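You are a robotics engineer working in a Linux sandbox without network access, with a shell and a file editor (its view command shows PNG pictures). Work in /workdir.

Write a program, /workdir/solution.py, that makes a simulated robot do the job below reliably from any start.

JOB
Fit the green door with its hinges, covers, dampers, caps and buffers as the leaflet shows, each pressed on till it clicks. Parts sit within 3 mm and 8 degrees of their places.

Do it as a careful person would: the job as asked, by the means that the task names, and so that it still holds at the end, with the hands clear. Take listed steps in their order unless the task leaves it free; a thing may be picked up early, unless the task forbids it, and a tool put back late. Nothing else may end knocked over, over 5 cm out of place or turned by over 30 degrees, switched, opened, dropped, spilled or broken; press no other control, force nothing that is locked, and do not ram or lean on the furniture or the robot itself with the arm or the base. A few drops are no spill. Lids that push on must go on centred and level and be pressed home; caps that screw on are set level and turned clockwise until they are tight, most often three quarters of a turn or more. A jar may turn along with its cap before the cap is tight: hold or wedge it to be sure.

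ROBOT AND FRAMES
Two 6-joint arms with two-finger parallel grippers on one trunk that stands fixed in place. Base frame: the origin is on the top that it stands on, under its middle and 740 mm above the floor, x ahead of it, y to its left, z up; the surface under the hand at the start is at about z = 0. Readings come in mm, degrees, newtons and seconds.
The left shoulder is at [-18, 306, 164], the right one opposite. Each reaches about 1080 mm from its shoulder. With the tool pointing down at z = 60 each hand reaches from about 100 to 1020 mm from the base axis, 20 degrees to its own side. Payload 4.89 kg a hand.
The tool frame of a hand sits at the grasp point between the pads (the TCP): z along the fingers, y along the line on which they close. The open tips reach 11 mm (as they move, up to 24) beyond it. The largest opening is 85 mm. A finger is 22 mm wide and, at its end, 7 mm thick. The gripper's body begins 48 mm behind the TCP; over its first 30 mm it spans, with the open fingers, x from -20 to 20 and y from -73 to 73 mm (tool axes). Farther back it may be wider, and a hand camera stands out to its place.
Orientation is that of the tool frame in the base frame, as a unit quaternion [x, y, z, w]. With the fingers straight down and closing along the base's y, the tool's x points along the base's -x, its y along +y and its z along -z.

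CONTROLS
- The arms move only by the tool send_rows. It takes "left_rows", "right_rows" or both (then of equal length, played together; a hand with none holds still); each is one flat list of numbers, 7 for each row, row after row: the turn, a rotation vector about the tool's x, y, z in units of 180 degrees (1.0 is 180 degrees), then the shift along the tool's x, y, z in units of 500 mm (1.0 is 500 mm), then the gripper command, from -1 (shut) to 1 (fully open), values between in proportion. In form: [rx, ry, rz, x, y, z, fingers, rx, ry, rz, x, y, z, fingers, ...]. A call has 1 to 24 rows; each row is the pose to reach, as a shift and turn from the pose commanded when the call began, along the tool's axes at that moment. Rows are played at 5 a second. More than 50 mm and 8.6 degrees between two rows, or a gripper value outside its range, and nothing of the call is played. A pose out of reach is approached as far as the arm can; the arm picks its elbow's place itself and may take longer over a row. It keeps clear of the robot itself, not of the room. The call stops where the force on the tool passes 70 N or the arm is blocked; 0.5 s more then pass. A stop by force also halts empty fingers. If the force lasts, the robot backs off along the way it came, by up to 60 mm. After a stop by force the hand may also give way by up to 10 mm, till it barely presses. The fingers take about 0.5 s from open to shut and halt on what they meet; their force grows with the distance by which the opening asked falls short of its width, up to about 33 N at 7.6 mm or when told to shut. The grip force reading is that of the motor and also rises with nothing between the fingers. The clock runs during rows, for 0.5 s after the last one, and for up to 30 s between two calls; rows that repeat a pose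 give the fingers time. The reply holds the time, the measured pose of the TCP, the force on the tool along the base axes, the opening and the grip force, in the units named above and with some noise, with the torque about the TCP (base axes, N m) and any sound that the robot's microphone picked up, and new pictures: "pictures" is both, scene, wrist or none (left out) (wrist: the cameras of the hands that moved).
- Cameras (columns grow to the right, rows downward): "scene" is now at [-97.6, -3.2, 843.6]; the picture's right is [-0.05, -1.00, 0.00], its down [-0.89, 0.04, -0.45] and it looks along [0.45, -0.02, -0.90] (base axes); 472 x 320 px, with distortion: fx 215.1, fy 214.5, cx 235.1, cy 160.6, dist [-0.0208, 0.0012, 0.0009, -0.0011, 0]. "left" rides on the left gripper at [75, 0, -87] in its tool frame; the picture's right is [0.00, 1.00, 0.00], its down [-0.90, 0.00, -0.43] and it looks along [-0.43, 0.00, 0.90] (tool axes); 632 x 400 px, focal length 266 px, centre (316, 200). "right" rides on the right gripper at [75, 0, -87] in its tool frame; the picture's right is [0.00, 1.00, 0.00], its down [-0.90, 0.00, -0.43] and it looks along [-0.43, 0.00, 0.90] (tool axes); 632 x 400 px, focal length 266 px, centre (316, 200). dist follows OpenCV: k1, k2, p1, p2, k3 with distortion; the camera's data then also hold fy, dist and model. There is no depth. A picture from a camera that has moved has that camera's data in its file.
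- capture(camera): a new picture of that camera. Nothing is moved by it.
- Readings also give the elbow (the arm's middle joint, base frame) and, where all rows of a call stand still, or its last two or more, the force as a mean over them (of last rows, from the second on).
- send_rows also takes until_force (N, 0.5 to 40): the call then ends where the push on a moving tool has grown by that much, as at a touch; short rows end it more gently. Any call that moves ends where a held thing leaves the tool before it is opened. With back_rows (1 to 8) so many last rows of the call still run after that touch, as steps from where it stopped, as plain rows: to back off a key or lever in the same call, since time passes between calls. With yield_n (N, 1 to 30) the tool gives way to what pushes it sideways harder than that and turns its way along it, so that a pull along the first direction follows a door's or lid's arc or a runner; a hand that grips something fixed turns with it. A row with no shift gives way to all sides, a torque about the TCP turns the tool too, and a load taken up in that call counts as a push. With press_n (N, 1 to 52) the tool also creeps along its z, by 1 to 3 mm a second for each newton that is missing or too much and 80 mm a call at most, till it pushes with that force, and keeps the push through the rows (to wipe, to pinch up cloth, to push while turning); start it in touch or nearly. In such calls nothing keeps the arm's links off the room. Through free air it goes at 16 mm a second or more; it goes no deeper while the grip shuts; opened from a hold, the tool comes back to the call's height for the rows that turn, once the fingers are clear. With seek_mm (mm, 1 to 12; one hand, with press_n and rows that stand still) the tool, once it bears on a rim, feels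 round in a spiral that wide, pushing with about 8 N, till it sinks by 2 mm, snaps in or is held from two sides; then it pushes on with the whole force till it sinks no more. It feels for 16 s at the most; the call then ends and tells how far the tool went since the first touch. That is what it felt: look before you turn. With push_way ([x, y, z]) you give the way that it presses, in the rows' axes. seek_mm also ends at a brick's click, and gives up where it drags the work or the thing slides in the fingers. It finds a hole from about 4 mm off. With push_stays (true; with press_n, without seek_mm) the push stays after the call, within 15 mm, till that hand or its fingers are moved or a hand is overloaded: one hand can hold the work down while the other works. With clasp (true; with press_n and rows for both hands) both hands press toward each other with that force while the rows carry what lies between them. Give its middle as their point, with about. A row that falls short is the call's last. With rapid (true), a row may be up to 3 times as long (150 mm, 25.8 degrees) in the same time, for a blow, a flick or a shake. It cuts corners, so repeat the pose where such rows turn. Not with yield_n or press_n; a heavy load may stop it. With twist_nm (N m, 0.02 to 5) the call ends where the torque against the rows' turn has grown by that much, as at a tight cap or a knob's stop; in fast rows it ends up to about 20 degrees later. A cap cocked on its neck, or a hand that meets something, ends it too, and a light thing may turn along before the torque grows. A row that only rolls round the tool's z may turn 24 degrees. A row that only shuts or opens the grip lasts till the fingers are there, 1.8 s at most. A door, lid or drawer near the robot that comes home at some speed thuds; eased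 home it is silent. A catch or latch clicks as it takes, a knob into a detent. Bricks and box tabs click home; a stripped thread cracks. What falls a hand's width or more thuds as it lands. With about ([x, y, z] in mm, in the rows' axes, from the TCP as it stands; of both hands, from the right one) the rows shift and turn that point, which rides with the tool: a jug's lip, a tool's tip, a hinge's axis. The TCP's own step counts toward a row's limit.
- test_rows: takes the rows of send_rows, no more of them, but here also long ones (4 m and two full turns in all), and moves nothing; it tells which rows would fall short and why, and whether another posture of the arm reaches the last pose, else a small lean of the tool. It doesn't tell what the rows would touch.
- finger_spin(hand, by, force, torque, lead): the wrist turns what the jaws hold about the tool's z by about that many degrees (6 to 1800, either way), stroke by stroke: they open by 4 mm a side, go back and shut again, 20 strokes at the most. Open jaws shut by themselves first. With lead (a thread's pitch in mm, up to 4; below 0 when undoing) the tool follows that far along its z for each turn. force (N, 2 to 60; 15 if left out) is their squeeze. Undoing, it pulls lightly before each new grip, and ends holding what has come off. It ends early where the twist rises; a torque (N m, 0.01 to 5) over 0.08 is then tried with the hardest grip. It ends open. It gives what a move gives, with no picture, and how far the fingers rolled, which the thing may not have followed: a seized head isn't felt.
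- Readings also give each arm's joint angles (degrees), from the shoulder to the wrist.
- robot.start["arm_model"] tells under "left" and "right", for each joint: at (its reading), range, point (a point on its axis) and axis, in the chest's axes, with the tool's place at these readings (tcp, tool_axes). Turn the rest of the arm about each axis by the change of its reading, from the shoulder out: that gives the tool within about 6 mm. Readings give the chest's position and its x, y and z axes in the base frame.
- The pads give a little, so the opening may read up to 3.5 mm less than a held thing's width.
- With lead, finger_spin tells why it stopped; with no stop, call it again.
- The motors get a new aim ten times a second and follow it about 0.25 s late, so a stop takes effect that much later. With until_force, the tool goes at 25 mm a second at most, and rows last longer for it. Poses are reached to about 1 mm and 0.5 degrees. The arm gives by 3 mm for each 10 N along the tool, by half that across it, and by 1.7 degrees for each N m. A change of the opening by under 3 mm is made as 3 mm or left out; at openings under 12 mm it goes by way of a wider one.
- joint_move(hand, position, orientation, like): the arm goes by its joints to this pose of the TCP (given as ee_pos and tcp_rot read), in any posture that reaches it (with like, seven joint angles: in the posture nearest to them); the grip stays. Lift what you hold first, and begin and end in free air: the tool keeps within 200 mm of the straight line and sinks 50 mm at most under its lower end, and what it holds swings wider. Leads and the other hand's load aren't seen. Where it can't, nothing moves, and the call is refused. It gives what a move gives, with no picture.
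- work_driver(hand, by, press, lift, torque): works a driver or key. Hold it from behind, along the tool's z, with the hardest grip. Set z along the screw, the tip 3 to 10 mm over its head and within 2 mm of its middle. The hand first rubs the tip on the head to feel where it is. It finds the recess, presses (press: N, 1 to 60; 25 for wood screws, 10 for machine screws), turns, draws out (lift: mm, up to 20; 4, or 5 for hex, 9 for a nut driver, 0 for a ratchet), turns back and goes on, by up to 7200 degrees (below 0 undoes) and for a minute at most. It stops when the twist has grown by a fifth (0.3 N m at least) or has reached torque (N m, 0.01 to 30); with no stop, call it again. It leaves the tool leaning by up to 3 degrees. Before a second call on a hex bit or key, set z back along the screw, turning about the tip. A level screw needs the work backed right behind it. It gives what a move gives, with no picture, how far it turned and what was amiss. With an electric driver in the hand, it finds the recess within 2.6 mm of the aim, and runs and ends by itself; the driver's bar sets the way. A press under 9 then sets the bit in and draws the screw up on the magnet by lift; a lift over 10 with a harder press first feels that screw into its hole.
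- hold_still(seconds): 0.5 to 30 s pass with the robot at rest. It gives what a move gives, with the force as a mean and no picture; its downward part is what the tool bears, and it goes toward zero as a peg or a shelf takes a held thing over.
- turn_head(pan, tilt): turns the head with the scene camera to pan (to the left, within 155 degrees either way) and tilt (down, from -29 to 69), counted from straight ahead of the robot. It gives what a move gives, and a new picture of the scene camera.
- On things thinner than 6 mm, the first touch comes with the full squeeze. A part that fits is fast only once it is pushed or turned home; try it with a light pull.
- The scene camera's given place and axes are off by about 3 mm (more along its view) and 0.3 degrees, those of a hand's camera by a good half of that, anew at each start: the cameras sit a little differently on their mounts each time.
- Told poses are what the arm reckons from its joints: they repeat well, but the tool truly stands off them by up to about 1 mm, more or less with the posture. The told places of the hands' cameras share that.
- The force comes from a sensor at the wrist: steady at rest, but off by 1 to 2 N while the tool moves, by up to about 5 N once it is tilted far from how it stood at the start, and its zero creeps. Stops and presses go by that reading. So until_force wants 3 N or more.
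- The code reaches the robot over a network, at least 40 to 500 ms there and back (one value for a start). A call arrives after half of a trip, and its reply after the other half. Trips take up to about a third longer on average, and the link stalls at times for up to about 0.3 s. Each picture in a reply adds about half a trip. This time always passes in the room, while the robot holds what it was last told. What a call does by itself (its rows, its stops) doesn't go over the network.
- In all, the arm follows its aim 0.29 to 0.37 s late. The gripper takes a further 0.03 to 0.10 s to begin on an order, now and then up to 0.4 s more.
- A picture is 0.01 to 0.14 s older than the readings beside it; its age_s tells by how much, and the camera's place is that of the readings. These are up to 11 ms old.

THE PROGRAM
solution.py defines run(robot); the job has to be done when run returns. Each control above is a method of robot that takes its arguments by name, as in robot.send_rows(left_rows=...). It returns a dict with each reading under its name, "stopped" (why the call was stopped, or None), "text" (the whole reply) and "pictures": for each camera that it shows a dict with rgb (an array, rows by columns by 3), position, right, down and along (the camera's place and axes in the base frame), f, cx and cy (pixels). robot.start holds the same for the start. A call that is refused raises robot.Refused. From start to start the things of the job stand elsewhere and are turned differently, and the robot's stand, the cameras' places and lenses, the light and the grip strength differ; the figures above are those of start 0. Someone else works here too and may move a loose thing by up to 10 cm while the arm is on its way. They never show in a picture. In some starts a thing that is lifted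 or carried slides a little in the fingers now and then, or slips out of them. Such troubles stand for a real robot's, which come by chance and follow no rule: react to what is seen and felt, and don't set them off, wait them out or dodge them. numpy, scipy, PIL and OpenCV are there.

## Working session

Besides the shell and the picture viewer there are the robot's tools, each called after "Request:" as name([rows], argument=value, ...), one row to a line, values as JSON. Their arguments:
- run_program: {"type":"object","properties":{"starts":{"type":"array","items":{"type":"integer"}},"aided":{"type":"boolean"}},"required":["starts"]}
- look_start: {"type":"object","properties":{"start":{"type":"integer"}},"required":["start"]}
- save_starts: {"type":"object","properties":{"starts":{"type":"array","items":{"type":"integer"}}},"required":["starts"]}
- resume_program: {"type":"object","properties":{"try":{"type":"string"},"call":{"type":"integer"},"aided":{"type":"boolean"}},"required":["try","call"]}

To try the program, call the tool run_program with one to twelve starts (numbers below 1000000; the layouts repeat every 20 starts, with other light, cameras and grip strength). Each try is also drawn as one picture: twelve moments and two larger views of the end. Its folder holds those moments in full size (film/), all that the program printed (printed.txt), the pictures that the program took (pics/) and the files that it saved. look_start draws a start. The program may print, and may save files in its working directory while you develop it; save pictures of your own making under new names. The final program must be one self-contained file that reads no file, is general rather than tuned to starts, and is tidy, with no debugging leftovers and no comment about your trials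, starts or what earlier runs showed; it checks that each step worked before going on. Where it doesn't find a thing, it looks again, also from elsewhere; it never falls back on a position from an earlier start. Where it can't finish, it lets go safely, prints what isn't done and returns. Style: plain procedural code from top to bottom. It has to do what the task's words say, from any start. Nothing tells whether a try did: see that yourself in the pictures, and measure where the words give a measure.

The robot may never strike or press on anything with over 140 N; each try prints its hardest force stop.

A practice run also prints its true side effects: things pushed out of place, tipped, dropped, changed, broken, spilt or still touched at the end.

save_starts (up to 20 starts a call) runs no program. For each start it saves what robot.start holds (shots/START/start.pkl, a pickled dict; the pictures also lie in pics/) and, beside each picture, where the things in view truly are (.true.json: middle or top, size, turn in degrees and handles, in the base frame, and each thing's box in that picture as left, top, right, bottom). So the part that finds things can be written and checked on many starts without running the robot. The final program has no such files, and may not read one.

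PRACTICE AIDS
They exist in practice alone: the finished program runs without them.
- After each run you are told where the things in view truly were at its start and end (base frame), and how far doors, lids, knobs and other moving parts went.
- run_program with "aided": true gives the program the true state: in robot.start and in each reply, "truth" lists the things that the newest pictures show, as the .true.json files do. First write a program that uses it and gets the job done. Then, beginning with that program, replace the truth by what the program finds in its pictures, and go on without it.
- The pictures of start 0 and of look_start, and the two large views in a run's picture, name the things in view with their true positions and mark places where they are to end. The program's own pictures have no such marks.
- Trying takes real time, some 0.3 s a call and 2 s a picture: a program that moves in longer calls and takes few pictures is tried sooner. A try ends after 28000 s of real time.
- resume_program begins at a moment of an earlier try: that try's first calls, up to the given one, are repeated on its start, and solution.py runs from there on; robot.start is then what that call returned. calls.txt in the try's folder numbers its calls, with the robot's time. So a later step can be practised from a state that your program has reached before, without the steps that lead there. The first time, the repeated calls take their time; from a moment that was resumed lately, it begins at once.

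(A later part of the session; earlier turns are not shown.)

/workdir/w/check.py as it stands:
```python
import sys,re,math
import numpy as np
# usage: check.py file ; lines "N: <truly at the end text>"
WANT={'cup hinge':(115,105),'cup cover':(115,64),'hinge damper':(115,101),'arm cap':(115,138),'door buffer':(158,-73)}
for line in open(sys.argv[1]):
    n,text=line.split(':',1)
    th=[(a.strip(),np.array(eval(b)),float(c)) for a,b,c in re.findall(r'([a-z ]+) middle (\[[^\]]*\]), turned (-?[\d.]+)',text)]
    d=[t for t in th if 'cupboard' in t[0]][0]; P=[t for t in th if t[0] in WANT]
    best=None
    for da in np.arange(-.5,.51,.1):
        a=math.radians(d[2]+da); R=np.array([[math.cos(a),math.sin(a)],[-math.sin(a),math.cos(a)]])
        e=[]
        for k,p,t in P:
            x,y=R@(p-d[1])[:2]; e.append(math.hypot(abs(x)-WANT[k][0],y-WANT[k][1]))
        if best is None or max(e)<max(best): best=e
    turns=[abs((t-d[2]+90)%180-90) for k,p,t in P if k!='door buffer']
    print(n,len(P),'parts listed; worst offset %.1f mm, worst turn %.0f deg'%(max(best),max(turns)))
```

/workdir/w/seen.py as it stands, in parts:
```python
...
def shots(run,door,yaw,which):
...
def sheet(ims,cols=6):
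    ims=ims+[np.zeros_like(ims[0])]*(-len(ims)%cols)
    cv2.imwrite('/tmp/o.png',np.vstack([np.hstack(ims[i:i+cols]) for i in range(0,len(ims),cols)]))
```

Request:
run_program(starts=[237,240,241,242,243,246,247,248,249,250,251,252], aided=false)

```text
start 237: the program ran to its end; ended at 1110 s after 629 calls; force stops 0; side effects: none; picture: runs/033_start237/film.png
truly, at the start (base frame, mm): green cupboard door middle [303.0, 60.0, 22.0], turned 173.0 degrees; cup hinge middle [192.0, 261.0, 16.0], turned 146.0 degrees; cup hinge middle [268.0, -202.0, 22.0], turned -116.0 degrees; cup cover middle [228.0, 229.0, 13.0], turned -122.0 degrees; cup cover middle [225.0, -280.0, 12.0], turned 18.0 degrees; hinge damper middle [346.0, 266.0, 20.0], turned -117.0 degrees; hinge damper middle [297.0, -317.0, 20.0], turned -68.0 degrees; arm cap middle [521.0, 255.0, 10.0], turned -165.0 degrees; arm cap middle [501.0, -343.0, 15.0], turned -11.0 degrees; door buffer middle [298.0, -362.0, 16.0], turned -178.0 degrees; leaflet middle [625.0, -10.0, 133.0], turned -90.0 degrees; cracked rubber mount middle [293.0, -655.0, 28.0], turned -90.0 degrees; new rubber mount middle [293.0, -695.0, 28.0], turned -90.0 degrees; cracked rubber mount middle [248.0, -655.0, 28.0], turned -90.0 degrees; hinge parts board middle [365.0, -10.0, 13.0], turned -90.0 degrees; pad plate middle [395.0, -725.0, 5.0], turned -90.0 degrees
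truly, at the end (base frame, mm): green cupboard door middle [307.0, 62.0, 22.0], turned 173.0 degrees; cup hinge middle [181.0, -30.0, 34.0], turned 173.0 degrees; cup hinge middle [409.0, -57.0, 34.0], turned 174.0 degrees; cup cover middle [414.0, -16.0, 34.0], turned 174.0 degrees; cup cover middle [185.0, 11.0, 34.0], turned 174.0 degrees; hinge damper middle [181.0, -27.0, 51.0], turned 173.0 degrees; hinge damper middle [410.0, -53.0, 51.0], turned 174.0 degrees; arm cap middle [177.0, -64.0, 45.0], turned 173.0 degrees; arm cap middle [405.0, -90.0, 45.0], turned 174.0 degrees; door buffer middle [472.0, 115.0, 35.0], turned 175.0 degrees; leaflet middle [625.0, -10.0, 133.0], turned -90.0 degrees; hinge parts board middle [369.0, -8.0, 13.0], turned -90.0 degrees
Setback: the damper has slipped from the fingers.
Setback: the cap has slipped from the fingers.
All parts are fitted.

start 240: the program ran to its end; ended at 1038 s after 527 calls; force stops 0; side effects: none; picture: runs/033_start240/film.png
truly, at the start (base frame, mm): green cupboard door middle [329.0, -35.0, 25.0], turned 91.0 degrees; cup hinge middle [187.0, 265.0, 17.0], turned 67.0 degrees; cup hinge middle [489.0, -293.0, 26.0], turned 91.0 degrees; cup cover middle [273.0, 358.0, 13.0], turned -137.0 degrees; cup cover middle [315.0, -403.0, 12.0], turned 145.0 degrees; hinge damper middle [375.0, 282.0, 20.0], turned -178.0 degrees; hinge damper middle [187.0, -291.0, 12.0], turned -28.0 degrees; arm cap middle [475.0, 324.0, 15.0], turned -91.0 degrees; arm cap middle [228.0, -370.0, 15.0], turned 168.0 degrees; door buffer middle [477.0, -394.0, 16.0], turned 90.0 degrees; leaflet middle [625.0, -10.0, 133.0], turned -90.0 degrees; hinge parts board middle [365.0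, -10.0, 13.0], turned -90.0 degrees; new rubber mount middle [292.0, -695.0, 28.0], turned -90.0 degrees; new rubber mount middle [247.0, -695.0, 28.0], turned -90.0 degrees; cracked rubber mount middle [292.0, -655.0, 28.0], turned -90.0 degrees; new rubber mount middle [202.0, -695.0, 28.0], turned -90.0 degrees
truly, at the end (base frame, mm): green cupboard door middle [329.0, -34.0, 25.0], turned 91.0 degrees; cup hinge middle [222.0, 79.0, 41.0], turned 91.0 degrees; cup hinge middle [226.0, -151.0, 41.0], turned 91.0 degrees; cup cover middle [263.0, 80.0, 39.0], turned -89.0 degrees; cup cover middle [267.0, -150.0, 39.0], turned 91.0 degrees; hinge damper middle [226.0, 79.0, 58.0], turned 90.0 degrees; hinge damper middle [230.0, -151.0, 58.0], turned 91.0 degrees; arm cap middle [189.0, 79.0, 53.0], turned 91.0 degrees; arm cap middle [192.0, -151.0, 53.0], turned 92.0 degrees; door buffer middle [404.0, -191.0, 34.0], turned 143.0 degrees; door buffer middle [400.0, 125.0, 34.0], turned -103.0 degrees; leaflet middle [625.0, -10.0, 133.0], turned -90.0 degrees; hinge parts board middle [366.0, -10.0, 13.0], turned -90.0 degrees
All parts are fitted.

start 241: the program ran to its end; ended at 1203 s after 610 calls; force stops 0; side effects: none; picture: runs/033_start241/film.png
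truly, at the start (base frame, mm): green cupboard door middle [256.0, 58.0, 25.0], turned -53.0 degrees; cup hinge middle [428.0, 342.0, 26.0], turned 25.0 degrees; cup hinge middle [421.0, -220.0, 26.0], turned 87.0 degrees; cup cover middle [262.0, 431.0, 12.0], turned 46.0 degrees; cup cover middle [161.0, -274.0, 11.0], turned 60.0 degrees; hinge damper middle [443.0, 438.0, 20.0], turned 134.0 degrees; hinge damper middle [198.0, -180.0, 20.0], turned 13.0 degrees; arm cap middle [184.0, 409.0, 15.0], turned 130.0 degrees; leaflet middle [575.0, 40.0, 133.0], turned -90.0 degrees; hinge parts board middle [315.0, 40.0, 13.0], turned -90.0 degrees; leaflet middle [509.0, -800.0, 133.0], turned -90.0 degrees; pad plate middle [345.0, -675.0, 5.0], turned -90.0 degrees; cracked rubber mount middle [243.0, -605.0, 28.0], turned -90.0 degrees; new rubber mount middle [243.0, -645.0, 28.0], turned -90.0 degrees; cracked rubber mount middle [198.0, -605.0, 28.0], turned -90.0 degrees; new rubber mount middle [198.0, -645.0, 28.0], turned -90.0 degrees
truly, at the end (base frame, mm): green cupboard door middle [256.0, 55.0, 25.0], turned -53.0 degrees; cup hinge middle [270.0, 210.0, 41.0], turned -53.0 degrees; cup hinge middle [409.0, 27.0, 41.0], turned -53.0 degrees; cup cover middle [377.0, 2.0, 39.0], turned 128.0 degrees; cup cover middle [237.0, 185.0, 39.0], turned -53.0 degrees; hinge damper middle [266.0, 207.0, 58.0], turned -53.0 degrees; hinge damper middle [406.0, 25.0, 58.0], turned -53.0 degrees; arm cap middle [436.0, 48.0, 53.0], turned 128.0 degrees; arm cap middle [296.0, 230.0, 53.0], turned 127.0 degrees; door buffer middle [102.0, 136.0, 34.0], turned 88.0 degrees; leaflet middle [575.0, 40.0, 133.0], turned -90.0 degrees; hinge parts board middle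 [317.0, 39.0, 13.0], turned -90.0 degrees
Setback: the right arm finds no free way.
Setback: the right arm did not get where it was sent: it fell short.
All parts are fitted.

start 242: the program ran to its end; ended at 1163 s after 572 calls; force stops 0; side effects: none; picture: runs/033_start242/film.png
truly, at the start (base frame, mm): green cupboard door middle [314.0, 52.0, 25.0], turned 94.0 degrees; cup hinge middle [193.0, 417.0, 16.0], turned 145.0 degrees; cup hinge middle [279.0, -210.0, 22.0], turned 101.0 degrees; cup cover middle [331.0, 477.0, 12.0], turned -63.0 degrees; cup cover middle [348.0, -303.0, 12.0], turned -59.0 degrees; hinge damper middle [484.0, 473.0, 20.0], turned -117.0 degrees; hinge damper middle [504.0, -246.0, 20.0], turned 125.0 degrees; arm cap middle [266.0, 293.0, 15.0], turned -90.0 degrees; arm cap middle [473.0, -316.0, 13.0], turned -24.0 degrees; door buffer middle [382.0, 432.0, 16.0], turned -165.0 degrees; door buffer middle [504.0, -79.0, 16.0], turned 114.0 degrees; leaflet middle [559.0, -750.0, 133.0], turned -90.0 degrees; pad plate middle [395.0, -625.0, 5.0], turned -90.0 degrees; hinge parts board middle [365.0, 90.0, 13.0], turned -90.0 degrees; leaflet middle [625.0, 90.0, 133.0], turned -90.0 degrees; spares block middle [225.0, -575.0, 8.0], turned -90.0 degrees
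truly, at the end (base frame, mm): green cupboard door middle [316.0, 52.0, 25.0], turned 94.0 degrees; cup hinge middle [218.0, -69.0, 41.0], turned 94.0 degrees; cup hinge middle [204.0, 160.0, 41.0], turned 94.0 degrees; cup cover middle [259.0, -67.0, 39.0], turned 93.0 degrees; cup cover middle [245.0, 163.0, 39.0], turned 93.0 degrees; hinge damper middle [208.0, 161.0, 58.0], turned 94.0 degrees; hinge damper middle [222.0, -69.0, 58.0], turned 94.0 degrees; arm cap middle [185.0, -72.0, 53.0], turned -86.0 degrees; arm cap middle [171.0, 158.0, 53.0], turned -87.0 degrees; door buffer middle [399.0, -101.0, 34.0], turned 108.0 degrees; door buffer middle [379.0, 214.0, 34.0], turned -51.0 degrees; hinge parts board middle [367.0, 90.0, 13.0], turned -90.0 degrees
Setback: the fingers were stopped on the way to the hinge.
All parts are fitted.

start 243: the program ran to its end; ended at 917 s after 518 calls; force stops 0; side effects: none; picture: runs/033_start243/film.png
truly, at the start (base frame, mm): green cupboard door middle [330.0, 90.0, 25.0], turned -90.0 degrees; cup hinge middle [530.0, 430.0, 19.0], turned -87.0 degrees; cup hinge middle [350.0, -301.0, 15.0], turned 18.0 degrees; cup cover middle [273.0, 478.0, 13.0], turned 26.0 degrees; cup cover middle [212.0, -149.0, 11.0], turned 55.0 degrees; hinge damper middle [317.0, 354.0, 20.0], turned 89.0 degrees; hinge damper middle [301.0, -179.0, 20.0], turned -134.0 degrees; arm cap middle [341.0, 443.0, 15.0], turned 113.0 degrees; arm cap middle [261.0, -249.0, 15.0], turned -7.0 degrees; door buffer middle [418.0, -170.0, 19.0], turned 136.0 degrees; leaflet middle [559.0, -750.0, 133.0], turned -90.0 degrees; pad plate middle [395.0, -625.0, 5.0], turned -90.0 degrees; spares block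 middle [225.0, -575.0, 8.0], turned -90.0 degrees; cracked rubber mount middle [203.0, -555.0, 28.0], turned -90.0 degrees; new rubber mount middle [203.0, -595.0, 28.0], turned -90.0 degrees
truly, at the end (base frame, mm): green cupboard door middle [331.0, 91.0, 25.0], turned -90.0 degrees; cup hinge middle [435.0, 207.0, 41.0], turned -90.0 degrees; cup hinge middle [437.0, -23.0, 41.0], turned -90.0 degrees; cup cover middle [396.0, -24.0, 39.0], turned 90.0 degrees; cup cover middle [394.0, 206.0, 39.0], turned -90.0 degrees; hinge damper middle [431.0, 207.0, 58.0], turned -90.0 degrees; hinge damper middle [433.0, -23.0, 58.0], turned -89.0 degrees; arm cap middle [470.0, -23.0, 53.0], turned -90.0 degrees; arm cap middle [468.0, 207.0, 53.0], turned -90.0 degrees; door buffer middle [259.0, -68.0, 34.0], turned 2.0 degrees; door buffer middle [257.0, 248.0, 34.0], turned -142.0 degrees; hinge parts board middle [366.0, 90.0, 13.0], turned -90.0 degrees; leaflet middle [625.0, 90.0, 133.0], turned -90.0 degrees
All parts are fitted.

start 246: the program ran to its end; ended at 1146 s after 555 calls; force stops 0; side effects: none; picture: runs/033_start246/film.png
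truly, at the start (base frame, mm): green cupboard door middle [306.0, 82.0, 22.0], turned 6.0 degrees; cup hinge middle [360.0, -204.0, 22.0], turned -169.0 degrees; cup cover middle [501.0, 444.0, 12.0], turned 179.0 degrees; cup cover middle [221.0, -214.0, 12.0], turned 180.0 degrees; hinge damper middle [335.0, 379.0, 20.0], turned 28.0 degrees; hinge damper middle [275.0, -266.0, 20.0], turned 146.0 degrees; arm cap middle [516.0, 346.0, 12.0], turned 89.0 degrees; arm cap middle [217.0, -114.0, 15.0], turned 134.0 degrees; door buffer middle [474.0, 391.0, 16.0], turned 9.0 degrees; leaflet middle [559.0, -750.0, 133.0], turned -90.0 degrees; pad plate middle [395.0, -625.0, 5.0], turned -90.0 degrees; spares block middle [225.0, -575.0, 8.0], turned -90.0 degrees
truly, at the end (base frame, mm): green cupboard door middle [309.0, 81.0, 22.0], turned 6.0 degrees; cup hinge middle [183.0, 175.0, 34.0], turned 6.0 degrees; cup hinge middle [412.0, 198.0, 34.0], turned 6.0 degrees; cup cover middle [188.0, 134.0, 34.0], turned 6.0 degrees; cup cover middle [416.0, 157.0, 34.0], turned -174.0 degrees; hinge damper middle [412.0, 195.0, 51.0], turned 6.0 degrees; hinge damper middle [184.0, 171.0, 51.0], turned 6.0 degrees; arm cap middle [180.0, 208.0, 46.0], turned -174.0 degrees; arm cap middle [409.0, 232.0, 46.0], turned -174.0 degrees; door buffer middle [473.0, 25.0, 34.0], turned 131.0 degrees; door buffer middle [159.0, -7.0, 34.0], turned 54.0 degrees; leaflet middle [625.0, 90.0, 133.0], turned -90.0 degrees; hinge parts board middle [358.0, 103.0, 13.0], turned -90.0 degrees; cracked rubber mount middle [293.0, -555.0, 28.0], turned -90.0 degrees
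All parts are fitted.

start 247: the program ran to its end; ended at 859 s after 491 calls; force stops 0; side effects: none; picture: runs/033_start247/film.png
truly, at the start (base frame, mm): green cupboard door middle [305.0, -11.0, 25.0], turned -112.0 degrees; cup hinge middle [189.0, 272.0, 18.0], turned 65.0 degrees; cup hinge middle [487.0, -393.0, 19.0], turned 179.0 degrees; cup cover middle [321.0, 343.0, 13.0], turned 113.0 degrees; cup cover middle [254.0, -231.0, 13.0], turned -32.0 degrees; hinge damper middle [476.0, 348.0, 20.0], turned -47.0 degrees; hinge damper middle [291.0, -315.0, 20.0], turned -178.0 degrees; arm cap middle [236.0, 357.0, 15.0], turned 61.0 degrees; arm cap middle [363.0, -337.0, 15.0], turned 59.0 degrees; door buffer middle [345.0, 252.0, 16.0], turned -25.0 degrees; door buffer middle [531.0, -262.0, 7.0], turned -30.0 degrees; leaflet middle [625.0, -10.0, 133.0], turned -90.0 degrees; hinge parts board middle [365.0, -10.0, 13.0], turned -90.0 degrees; pad plate middle [395.0, -725.0, 5.0], turned -90.0 degrees; leaflet middle [559.0, -850.0, 133.0], turned -90.0 degrees; spares block middle [225.0, -675.0, 8.0], turned -90.0 degrees
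truly, at the end (base frame, mm): green cupboard door middle [306.0, -9.0, 25.0], turned -112.0 degrees; cup hinge middle [446.0, 58.0, 41.0], turned -112.0 degrees; cup hinge middle [360.0, -155.0, 41.0], turned -112.0 degrees; cup cover middle [322.0, -140.0, 39.0], turned -112.0 degrees; cup cover middle [408.0, 74.0, 39.0], turned 68.0 degrees; hinge damper middle [443.0, 60.0, 58.0], turned -112.0 degrees; hinge damper middle [356.0, -153.0, 58.0], turned -112.0 degrees; arm cap middle [477.0, 45.0, 53.0], turned -112.0 degrees; arm cap middle [391.0, -168.0, 53.0], turned -112.0 degrees; door buffer middle [179.0, -128.0, 34.0], turned -121.0 degrees; door buffer middle [298.0, 165.0, 34.0], turned -101.0 degrees; hinge parts board middle [366.0, -10.0, 13.0], turned -90.0 degrees; leaflet middle [625.0, -10.0, 133.0], turned -90.0 degrees
Setback: the hinge is not seen to lie on its seat.
All parts are fitted.

start 248: the program ran to its end; ended at 1102 s after 601 calls; force stops 0; side effects: none; picture: runs/033_start248/film.png
truly, at the start (base frame, mm): green cupboard door middle [280.0, 90.0, 25.0], turned -90.0 degrees; cup hinge middle [296.0, 338.0, 22.0], turned -156.0 degrees; cup hinge middle [416.0, -283.0, 26.0], turned 86.0 degrees; cup cover middle [295.0, -166.0, 13.0], turned 105.0 degrees; hinge damper middle [146.0, -253.0, 20.0], turned 105.0 degrees; arm cap middle [238.0, -263.0, 15.0], turned -148.0 degrees; leaflet middle [509.0, -750.0, 133.0], turned -90.0 degrees; pad plate middle [345.0, -625.0, 5.0], turned -90.0 degrees; new rubber mount middle [198.0, -595.0, 28.0], turned -90.0 degrees; cracked rubber mount middle [198.0, -555.0, 28.0], turned -90.0 degrees; spares block middle [175.0, -575.0, 8.0],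 turned -90.0 degrees
truly, at the end (base frame, mm): green cupboard door middle [280.0, 90.0, 25.0], turned -90.0 degrees; cup hinge middle [384.0, 206.0, 41.0], turned -90.0 degrees; cup hinge middle [385.0, -24.0, 41.0], turned -90.0 degrees; cup cover middle [343.0, 206.0, 39.0], turned -88.0 degrees; cup cover middle [344.0, -24.0, 39.0], turned -90.0 degrees; hinge damper middle [380.0, 206.0, 58.0], turned -90.0 degrees; arm cap middle [418.0, 206.0, 53.0], turned -90.0 degrees; door buffer middle [207.0, -68.0, 34.0], turned 46.0 degrees
Setback: the buffer is not seen to lie on its seat.
Setback: the fingers did not shut rightly on the buffer.
Setback: a buffer is not where it was thought to be.
All parts are fitted.

start 249: the program ran to its end; ended at 881 s after 500 calls; force stops 0; side effects: none; picture: runs/033_start249/film.png
truly, at the start (base frame, mm): green cupboard door middle [301.0, 5.0, 25.0], turned -80.0 degrees; cup hinge middle [453.0, 298.0, 32.0], turned -90.0 degrees; cup hinge middle [405.0, -286.0, 32.0], turned -100.0 degrees; cup cover middle [292.0, 340.0, 13.0], turned -100.0 degrees; cup cover middle [234.0, -312.0, 13.0], turned -54.0 degrees; hinge damper middle [351.0, 309.0, 20.0], turned 135.0 degrees; hinge damper middle [298.0, -261.0, 20.0], turned 102.0 degrees; arm cap middle [229.0, 304.0, 15.0], turned 163.0 degrees; arm cap middle [359.0, -365.0, 13.0], turned 7.0 degrees; door buffer middle [242.0, -246.0, 16.0], turned -108.0 degrees; cracked rubber mount middle [293.0, -605.0, 28.0], turned -90.0 degrees; new rubber mount middle [293.0, -645.0, 28.0], turned -90.0 degrees; pad plate middle [395.0, -675.0, 5.0], turned -90.0 degrees; hinge parts board middle [365.0, 40.0, 13.0], turned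 -90.0 degrees; leaflet middle [625.0, 40.0, 133.0], turned -90.0 degrees; spares block middle [225.0, -625.0, 8.0], turned -90.0 degrees
truly, at the end (base frame, mm): green cupboard door middle [295.0, 8.0, 25.0], turned -82.0 degrees; cup hinge middle [383.0, 137.0, 41.0], turned -82.0 degrees; cup hinge middle [415.0, -91.0, 41.0], turned -82.0 degrees; cup cover middle [375.0, -97.0, 39.0], turned -82.0 degrees; cup cover middle [343.0, 131.0, 39.0], turned -82.0 degrees; hinge damper middle [379.0, 136.0, 58.0], turned -82.0 degrees; hinge damper middle [411.0, -92.0, 58.0], turned -82.0 degrees; arm cap middle [417.0, 141.0, 53.0], turned -82.0 degrees; door buffer middle [201.0, 155.0, 34.0], turned -47.0 degrees; door buffer middle [245.0, -158.0, 34.0], turned -54.0 degrees; leaflet middle [625.0, 40.0, 133.0], turned -90.0 degrees; hinge parts board middle [366.0, 40.0, 13.0], turned -90.0 degrees
Setback: a damper is not where it was thought to be.
All parts are fitted.

start 250: the program ran to its end; ended at 1169 s after 622 calls; force stops 0; side effects: none; picture: runs/033_start250/film.png
truly, at the start (base frame, mm): green cupboard door middle [248.0, -1.0, 22.0], turned 175.0 degrees; cup hinge middle [257.0, 307.0, 24.0], turned 12.0 degrees; cup hinge middle [403.0, -268.0, 32.0], turned -90.0 degrees; cup cover middle [246.0, 376.0, 13.0], turned 139.0 degrees; hinge damper middle [384.0, 408.0, 12.0], turned -106.0 degrees; hinge damper middle [284.0, -296.0, 20.0], turned -138.0 degrees; arm cap middle [456.0, 357.0, 15.0], turned -112.0 degrees; door buffer middle [422.0, -348.0, 16.0], turned 136.0 degrees; leaflet middle [509.0, -850.0, 133.0], turned -90.0 degrees; pad plate middle [345.0, -725.0, 5.0], turned -90.0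 degrees; cracked rubber mount middle [243.0, -655.0, 28.0], turned -90.0 degrees; new rubber mount middle [243.0, -695.0, 28.0], turned -90.0 degrees; cracked rubber mount middle [198.0, -655.0, 28.0], turned -90.0 degrees; new rubber mount middle [198.0, -695.0, 28.0], turned -90.0 degrees; spares block middle [175.0, -675.0, 8.0], turned -90.0 degrees; cracked rubber mount middle [153.0, -655.0, 28.0], turned -90.0 degrees
truly, at the end (base frame, mm): green cupboard door middle [251.0, -1.0, 22.0], turned 175.0 degrees; cup hinge middle [356.0, -116.0, 34.0], turned 175.0 degrees; cup hinge middle [127.0, -97.0, 34.0], turned 175.0 degrees; cup cover middle [131.0, -56.0, 34.0], turned 175.0 degrees; cup cover middle [360.0, -75.0, 34.0], turned 175.0 degrees; hinge damper middle [128.0, -93.0, 51.0], turned 175.0 degrees; hinge damper middle [357.0, -113.0, 51.0], turned 175.0 degrees; arm cap middle [124.0, -131.0, 46.0], turned -5.0 degrees; arm cap middle [353.0, -150.0, 46.0], turned -5.0 degrees; door buffer middle [414.0, 58.0, 34.0], turned 152.0 degrees; leaflet middle [575.0, -10.0, 133.0], turned -90.0 degrees; hinge parts board middle [316.0, -9.0, 13.0], turned -90.0 degrees
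Setback: a damper is not where it was thought to be.
Setback: the fingers were stopped on the way to the buffer.
All parts are fitted.

start 251: the program ran to its end; ended at 1292 s after 651 calls; force stops 0; side effects: none; picture: runs/033_start251/film.png
truly, at the start (base frame, mm): green cupboard door middle [257.0, 41.0, 22.0], turned -166.0 degrees; cup hinge middle [407.0, 291.0, 26.0], turned 110.0 degrees; cup hinge middle [400.0, -256.0, 32.0], turned -90.0 degrees; cup cover middle [163.0, 322.0, 11.0], turned -119.0 degrees; cup cover middle [192.0, -236.0, 13.0], turned -15.0 degrees; hinge damper middle [470.0, 391.0, 14.0], turned -167.0 degrees; hinge damper middle [209.0, -359.0, 20.0], turned 127.0 degrees; arm cap middle [256.0, 382.0, 15.0], turned 159.0 degrees; arm cap middle [317.0, -366.0, 15.0], turned -147.0 degrees; leaflet middle [575.0, -10.0, 133.0], turned -90.0 degrees; leaflet middle [509.0, -850.0, 133.0], turned -90.0 degrees; new rubber mount middle [243.0, -695.0, 28.0], turned -90.0 degrees; pad plate middle [345.0, -725.0, 5.0], turned -90.0 degrees; new rubber mount middle [198.0, -695.0, 28.0], turned -90.0 degrees; cracked rubber mount middle [243.0, -655.0, 28.0], turned -90.0 degrees; hinge parts board middle [313.0, 2.0, 13.0], turned -90.0 degrees
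truly, at the end (base frame, mm): green cupboard door middle [262.0, 42.0, 22.0], turned -165.0 degrees; cup hinge middle [401.0, -30.0, 34.0], turned -165.0 degrees; cup hinge middle [179.0, -90.0, 34.0], turned -165.0 degrees; cup cover middle [390.0, 10.0, 34.0], turned 15.0 degrees; cup cover middle [169.0, -51.0, 34.0], turned 15.0 degrees; hinge damper middle [400.0, -27.0, 51.0], turned -165.0 degrees; hinge damper middle [178.0, -87.0, 51.0], turned -164.0 degrees; arm cap middle [410.0, -63.0, 45.0], turned -164.0 degrees; arm cap middle [188.0, -123.0, 45.0], turned 13.0 degrees; door buffer middle [91.0, 70.0, 35.0], turned -20.0 degrees; door buffer middle [396.0, 153.0, 35.0], turned 41.0 degrees; hinge parts board middle [315.0, 5.0, 13.0], turned -90.0 degrees; leaflet middle [575.0, -10.0, 133.0], turned -90.0 degrees
Setback: the hinge is not seen to lie on its seat.
Setback: the right arm did not get where it was sent: it fell short.
Setback: the buffer has slipped from the fingers.
All parts are fitted.

start 252: the program ran to its end; ended at 913 s after 538 calls; force stops 0; side effects: none; picture: runs/033_start252/film.png
truly, at the start (base frame, mm): green cupboard door middle [414.0, 38.0, 25.0], turned -91.0 degrees; cup hinge middle [494.0, 370.0, 22.0], turned 169.0 degrees; cup hinge middle [520.0, -285.0, 19.0], turned -129.0 degrees; cup cover middle [229.0, 306.0, 13.0], turned -113.0 degrees; cup cover middle [368.0, -366.0, 10.0], turned -90.0 degrees; hinge damper middle [316.0, 269.0, 20.0], turned 163.0 degrees; hinge damper middle [313.0, -235.0, 20.0], turned -4.0 degrees; arm cap middle [356.0, 412.0, 15.0], turned 138.0 degrees; arm cap middle [231.0, -300.0, 15.0], turned 139.0 degrees; leaflet middle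 [559.0, -800.0, 133.0], turned -90.0 degrees; pad plate middle [395.0, -675.0, 5.0], turned -90.0 degrees; new rubber mount middle [248.0, -645.0, 28.0], turned -90.0 degrees; cracked rubber mount middle [203.0, -605.0, 28.0], turned -90.0 degrees; spares block middle [225.0, -625.0, 8.0], turned -90.0 degrees; new rubber mount middle [203.0, -645.0, 28.0], turned -90.0 degrees
truly, at the end (base frame, mm): green cupboard door middle [345.0, 37.0, 25.0], turned -91.0 degrees; cup hinge middle [448.0, -79.0, 41.0], turned -91.0 degrees; cup cover middle [410.0, 152.0, 39.0], turned -91.0 degrees; cup cover middle [407.0, -78.0, 39.0], turned -91.0 degrees; hinge damper middle [447.0, 151.0, 58.0], turned -91.0 degrees; hinge damper middle [444.0, -79.0, 58.0], turned -91.0 degrees; arm cap middle [485.0, 151.0, 53.0], turned 90.0 degrees; arm cap middle [482.0, -80.0, 53.0], turned -91.0 degrees; door buffer middle [270.0, -120.0, 34.0], turned -98.0 degrees; door buffer middle [274.0, 196.0, 34.0], turned 36.0 degrees; hinge parts board middle [366.0, 40.0, 13.0], turned -90.0 degrees; leaflet middle [625.0, 40.0, 133.0], turned -90.0 degrees
All parts are fitted.
```

```bash
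cd /workdir && cat > /tmp/e33.txt <<'E'
237: green cupboard door middle [307.0, 62.0, 22.0], turned 173.0 degrees; cup hinge middle [181.0, -30.0, 34.0], turned 173.0 degrees; cup hinge middle [409.0, -57.0, 34.0], turned 174.0 degrees; cup cover middle [414.0, -16.0, 34.0], turned 174.0 degrees; cup cover middle [185.0, 11.0, 34.0], turned 174.0 degrees; hinge damper middle [181.0, -27.0, 51.0], turned 173.0 degrees; hinge damper middle [410.0, -53.0, 51.0], turned 174.0 degrees; arm cap middle [177.0, -64.0, 45.0], turned 173.0 degrees; arm cap middle [405.0, -90.0, 45.0], turned 174.0 degrees; door buffer middle [472.0, 115.0, 35.0], turned 175.0
240: green cupboard door middle [329.0, -34.0, 25.0], turned 91.0 degrees; cup hinge middle [222.0, 79.0, 41.0], turned 91.0 degrees; cup hinge middle [226.0, -151.0, 41.0], turned 91.0 degrees; cup cover middle [263.0, 80.0, 39.0], turned -89.0 degrees; cup cover middle [267.0, -150.0, 39.0], turned 91.0 degrees; hinge damper middle [226.0, 79.0, 58.0], turned 90.0 degrees; hinge damper middle [230.0, -151.0, 58.0], turned 91.0 degrees; arm cap middle [189.0, 79.0, 53.0], turned 91.0 degrees; arm cap middle [192.0, -151.0, 53.0], turned 92.0 degrees; door buffer middle [404.0, -191.0, 34.0], turned 143.0 degrees; door buffer middle [400.0, 125.0, 34.0], turned -103.0
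241: green cupboard door middle [256.0, 55.0, 25.0], turned -53.0 degrees; cup hinge middle [270.0, 210.0, 41.0], turned -53.0 degrees; cup hinge middle [409.0, 27.0, 41.0], turned -53.0 degrees; cup cover middle [377.0, 2.0, 39.0], turned 128.0 degrees; cup cover middle [237.0, 185.0, 39.0], turned -53.0 degrees; hinge damper middle [266.0, 207.0, 58.0], turned -53.0 degrees; hinge damper middle [406.0, 25.0, 58.0], turned -53.0 degrees; arm cap middle [436.0, 48.0, 53.0], turned 128.0 degrees; arm cap middle [296.0, 230.0, 53.0], turned 127.0 degrees; door buffer middle [102.0, 136.0, 34.0], turned 88.0
242: green cupboard door middle [316.0, 52.0, 25.0], turned 94.0 degrees; cup hinge middle [218.0, -69.0, 41.0], turned 94.0 degrees; cup hinge middle [204.0, 160.0, 41.0], turned 94.0 degrees; cup cover middle [259.0, -67.0, 39.0], turned 93.0 degrees; cup cover middle [245.0, 163.0, 39.0], turned 93.0 degrees; hinge damper middle [208.0, 161.0, 58.0], turned 94.0 degrees; hinge damper middle [222.0, -69.0, 58.0], turned 94.0 degrees; arm cap middle [185.0, -72.0, 53.0], turned -86.0 degrees; arm cap middle [171.0, 158.0, 53.0], turned -87.0 degrees; door buffer middle [399.0, -101.0, 34.0], turned 108.0 degrees; door buffer middle [379.0, 214.0, 34.0], turned -51.0
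243: green cupboard door middle [331.0, 91.0, 25.0], turned -90.0 degrees; cup hinge middle [435.0, 207.0, 41.0], turned -90.0 degrees; cup hinge middle [437.0, -23.0, 41.0], turned -90.0 degrees; cup cover middle [396.0, -24.0, 39.0], turned 90.0 degrees; cup cover middle [394.0, 206.0, 39.0], turned -90.0 degrees; hinge damper middle [431.0, 207.0, 58.0], turned -90.0 degrees; hinge damper middle [433.0, -23.0, 58.0], turned -89.0 degrees; arm cap middle [470.0, -23.0, 53.0], turned -90.0 degrees; arm cap middle [468.0, 207.0, 53.0], turned -90.0 degrees; door buffer middle [259.0, -68.0, 34.0], turned 2.0 degrees; door buffer middle [257.0, 248.0, 34.0], turned -142.0
246: green cupboard door middle [309.0, 81.0, 22.0], turned 6.0 degrees; cup hinge middle [183.0, 175.0, 34.0], turned 6.0 degrees; cup hinge middle [412.0, 198.0, 34.0], turned 6.0 degrees; cup cover middle [188.0, 134.0, 34.0], turned 6.0 degrees; cup cover middle [416.0, 157.0, 34.0], turned -174.0 degrees; hinge damper middle [412.0, 195.0, 51.0], turned 6.0 degrees; hinge damper middle [184.0, 171.0, 51.0], turned 6.0 degrees; arm cap middle [180.0, 208.0, 46.0], turned -174.0 degrees; arm cap middle [409.0, 232.0, 46.0], turned -174.0 degrees; door buffer middle [473.0, 25.0, 34.0], turned 131.0 degrees; door buffer middle [159.0, -7.0, 34.0], turned 54.0
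247: green cupboard door middle [306.0, -9.0, 25.0], turned -112.0 degrees; cup hinge middle [446.0, 58.0, 41.0], turned -112.0 degrees; cup hinge middle [360.0, -155.0, 41.0], turned -112.0 degrees; cup cover middle [322.0, -140.0, 39.0], turned -112.0 degrees; cup cover middle [408.0, 74.0, 39.0], turned 68.0 degrees; hinge damper middle [443.0, 60.0, 58.0], turned -112.0 degrees; hinge damper middle [356.0, -153.0, 58.0], turned -112.0 degrees; arm cap middle [477.0, 45.0, 53.0], turned -112.0 degrees; arm cap middle [391.0, -168.0, 53.0], turned -112.0 degrees; door buffer middle [179.0, -128.0, 34.0], turned -121.0 degrees; door buffer middle [298.0, 165.0, 34.0], turned -101.0
248: green cupboard door middle [280.0, 90.0, 25.0], turned -90.0 degrees; cup hinge middle [384.0, 206.0, 41.0], turned -90.0 degrees; cup hinge middle [385.0, -24.0, 41.0], turned -90.0 degrees; cup cover middle [343.0, 206.0, 39.0], turned -88.0 degrees; cup cover middle [344.0, -24.0, 39.0], turned -90.0 degrees; hinge damper middle [380.0, 206.0, 58.0], turned -90.0 degrees; arm cap middle [418.0, 206.0, 53.0], turned -90.0 degrees; door buffer middle [207.0, -68.0, 34.0], turned 46.0
249: green cupboard door middle [295.0, 8.0, 25.0], turned -82.0 degrees; cup hinge middle [383.0, 137.0, 41.0], turned -82.0 degrees; cup hinge middle [415.0, -91.0, 41.0], turned -82.0 degrees; cup cover middle [375.0, -97.0, 39.0], turned -82.0 degrees; cup cover middle [343.0, 131.0, 39.0], turned -82.0 degrees; hinge damper middle [379.0, 136.0, 58.0], turned -82.0 degrees; hinge damper middle [411.0, -92.0, 58.0], turned -82.0 degrees; arm cap middle [417.0, 141.0, 53.0], turned -82.0 degrees; door buffer middle [201.0, 155.0, 34.0], turned -47.0 degrees; door buffer middle [245.0, -158.0, 34.0], turned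 -54.0
250: green cupboard door middle [251.0, -1.0, 22.0], turned 175.0 degrees; cup hinge middle [356.0, -116.0, 34.0], turned 175.0 degrees; cup hinge middle [127.0, -97.0, 34.0], turned 175.0 degrees; cup cover middle [131.0, -56.0, 34.0], turned 175.0 degrees; cup cover middle [360.0, -75.0, 34.0], turned 175.0 degrees; hinge damper middle [128.0, -93.0, 51.0], turned 175.0 degrees; hinge damper middle [357.0, -113.0, 51.0], turned 175.0 degrees; arm cap middle [124.0, -131.0, 46.0], turned -5.0 degrees; arm cap middle [353.0, -150.0, 46.0], turned -5.0 degrees; door buffer middle [414.0, 58.0, 34.0], turned 152.0
251: green cupboard door middle [262.0, 42.0, 22.0], turned -165.0 degrees; cup hinge middle [401.0, -30.0, 34.0], turned -165.0 degrees; cup hinge middle [179.0, -90.0, 34.0], turned -165.0 degrees; cup cover middle [390.0, 10.0, 34.0], turned 15.0 degrees; cup cover middle [169.0, -51.0, 34.0], turned 15.0 degrees; hinge damper middle [400.0, -27.0, 51.0], turned -165.0 degrees; hinge damper middle [178.0, -87.0, 51.0], turned -164.0 degrees; arm cap middle [410.0, -63.0, 45.0], turned -164.0 degrees; arm cap middle [188.0, -123.0, 45.0], turned 13.0 degrees; door buffer middle [91.0, 70.0, 35.0], turned -20.0 degrees; door buffer middle [396.0, 153.0, 35.0], turned 41.0
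252: green cupboard door middle [345.0, 37.0, 25.0], turned -91.0 degrees; cup hinge middle [448.0, -79.0, 41.0], turned -91.0 degrees; cup cover middle [410.0, 152.0, 39.0], turned -91.0 degrees; cup cover middle [407.0, -78.0, 39.0], turned -91.0 degrees; hinge damper middle [447.0, 151.0, 58.0], turned -91.0 degrees; hinge damper middle [444.0, -79.0, 58.0], turned -91.0 degrees; arm cap middle [485.0, 151.0, 53.0], turned 90.0 degrees; arm cap middle [482.0, -80.0, 53.0], turned -91.0 degrees; door buffer middle [270.0, -120.0, 34.0], turned -98.0 degrees; door buffer middle [274.0, 196.0, 34.0], turned 36.0
E
python3 w/check.py /tmp/e33.txt; python3 - <<'E'
exec(open('/workdir/w/seen.py').read())
B=['b-','b+'];H=['h-','h+']
ims=(shots('033_start237',(307,62,22),173,B)+shots('033_start241',(256,55,25),-53,B)+shots('033_start250',(251,-1,22),175,B)
 +shots('033_start248',(280,90,25),-90,H+B)+shots('033_start249',(295,8,25),-82,H)+shots('033_start252',(345,37,25),-91,H))
sheet(ims,6)
E
cmp solution.py w/solution_033.py && echo same
```

```text
237 9 parts listed; worst offset 2.0 mm, worst turn 1 deg
240 10 parts listed; worst offset 0.7 mm, worst turn 1 deg
241 9 parts listed; worst offset 0.8 mm, worst turn 1 deg
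242 10 parts listed; worst offset 0.7 mm, worst turn 1 deg
243 10 parts listed; worst offset 0.5 mm, worst turn 1 deg
246 10 parts listed; worst offset 1.8 mm, worst turn 0 deg
247 10 parts listed; worst offset 0.8 mm, worst turn 0 deg
248 7 parts listed; worst offset 0.9 mm, worst turn 2 deg
249 9 parts listed; worst offset 1.0 mm, worst turn 0 deg
250 9 parts listed; worst offset 2.3 mm, worst turn 0 deg
251 10 parts listed; worst offset 2.1 mm, worst turn 2 deg
252 9 parts listed; worst offset 1.0 mm, worst turn 1 deg
same
```

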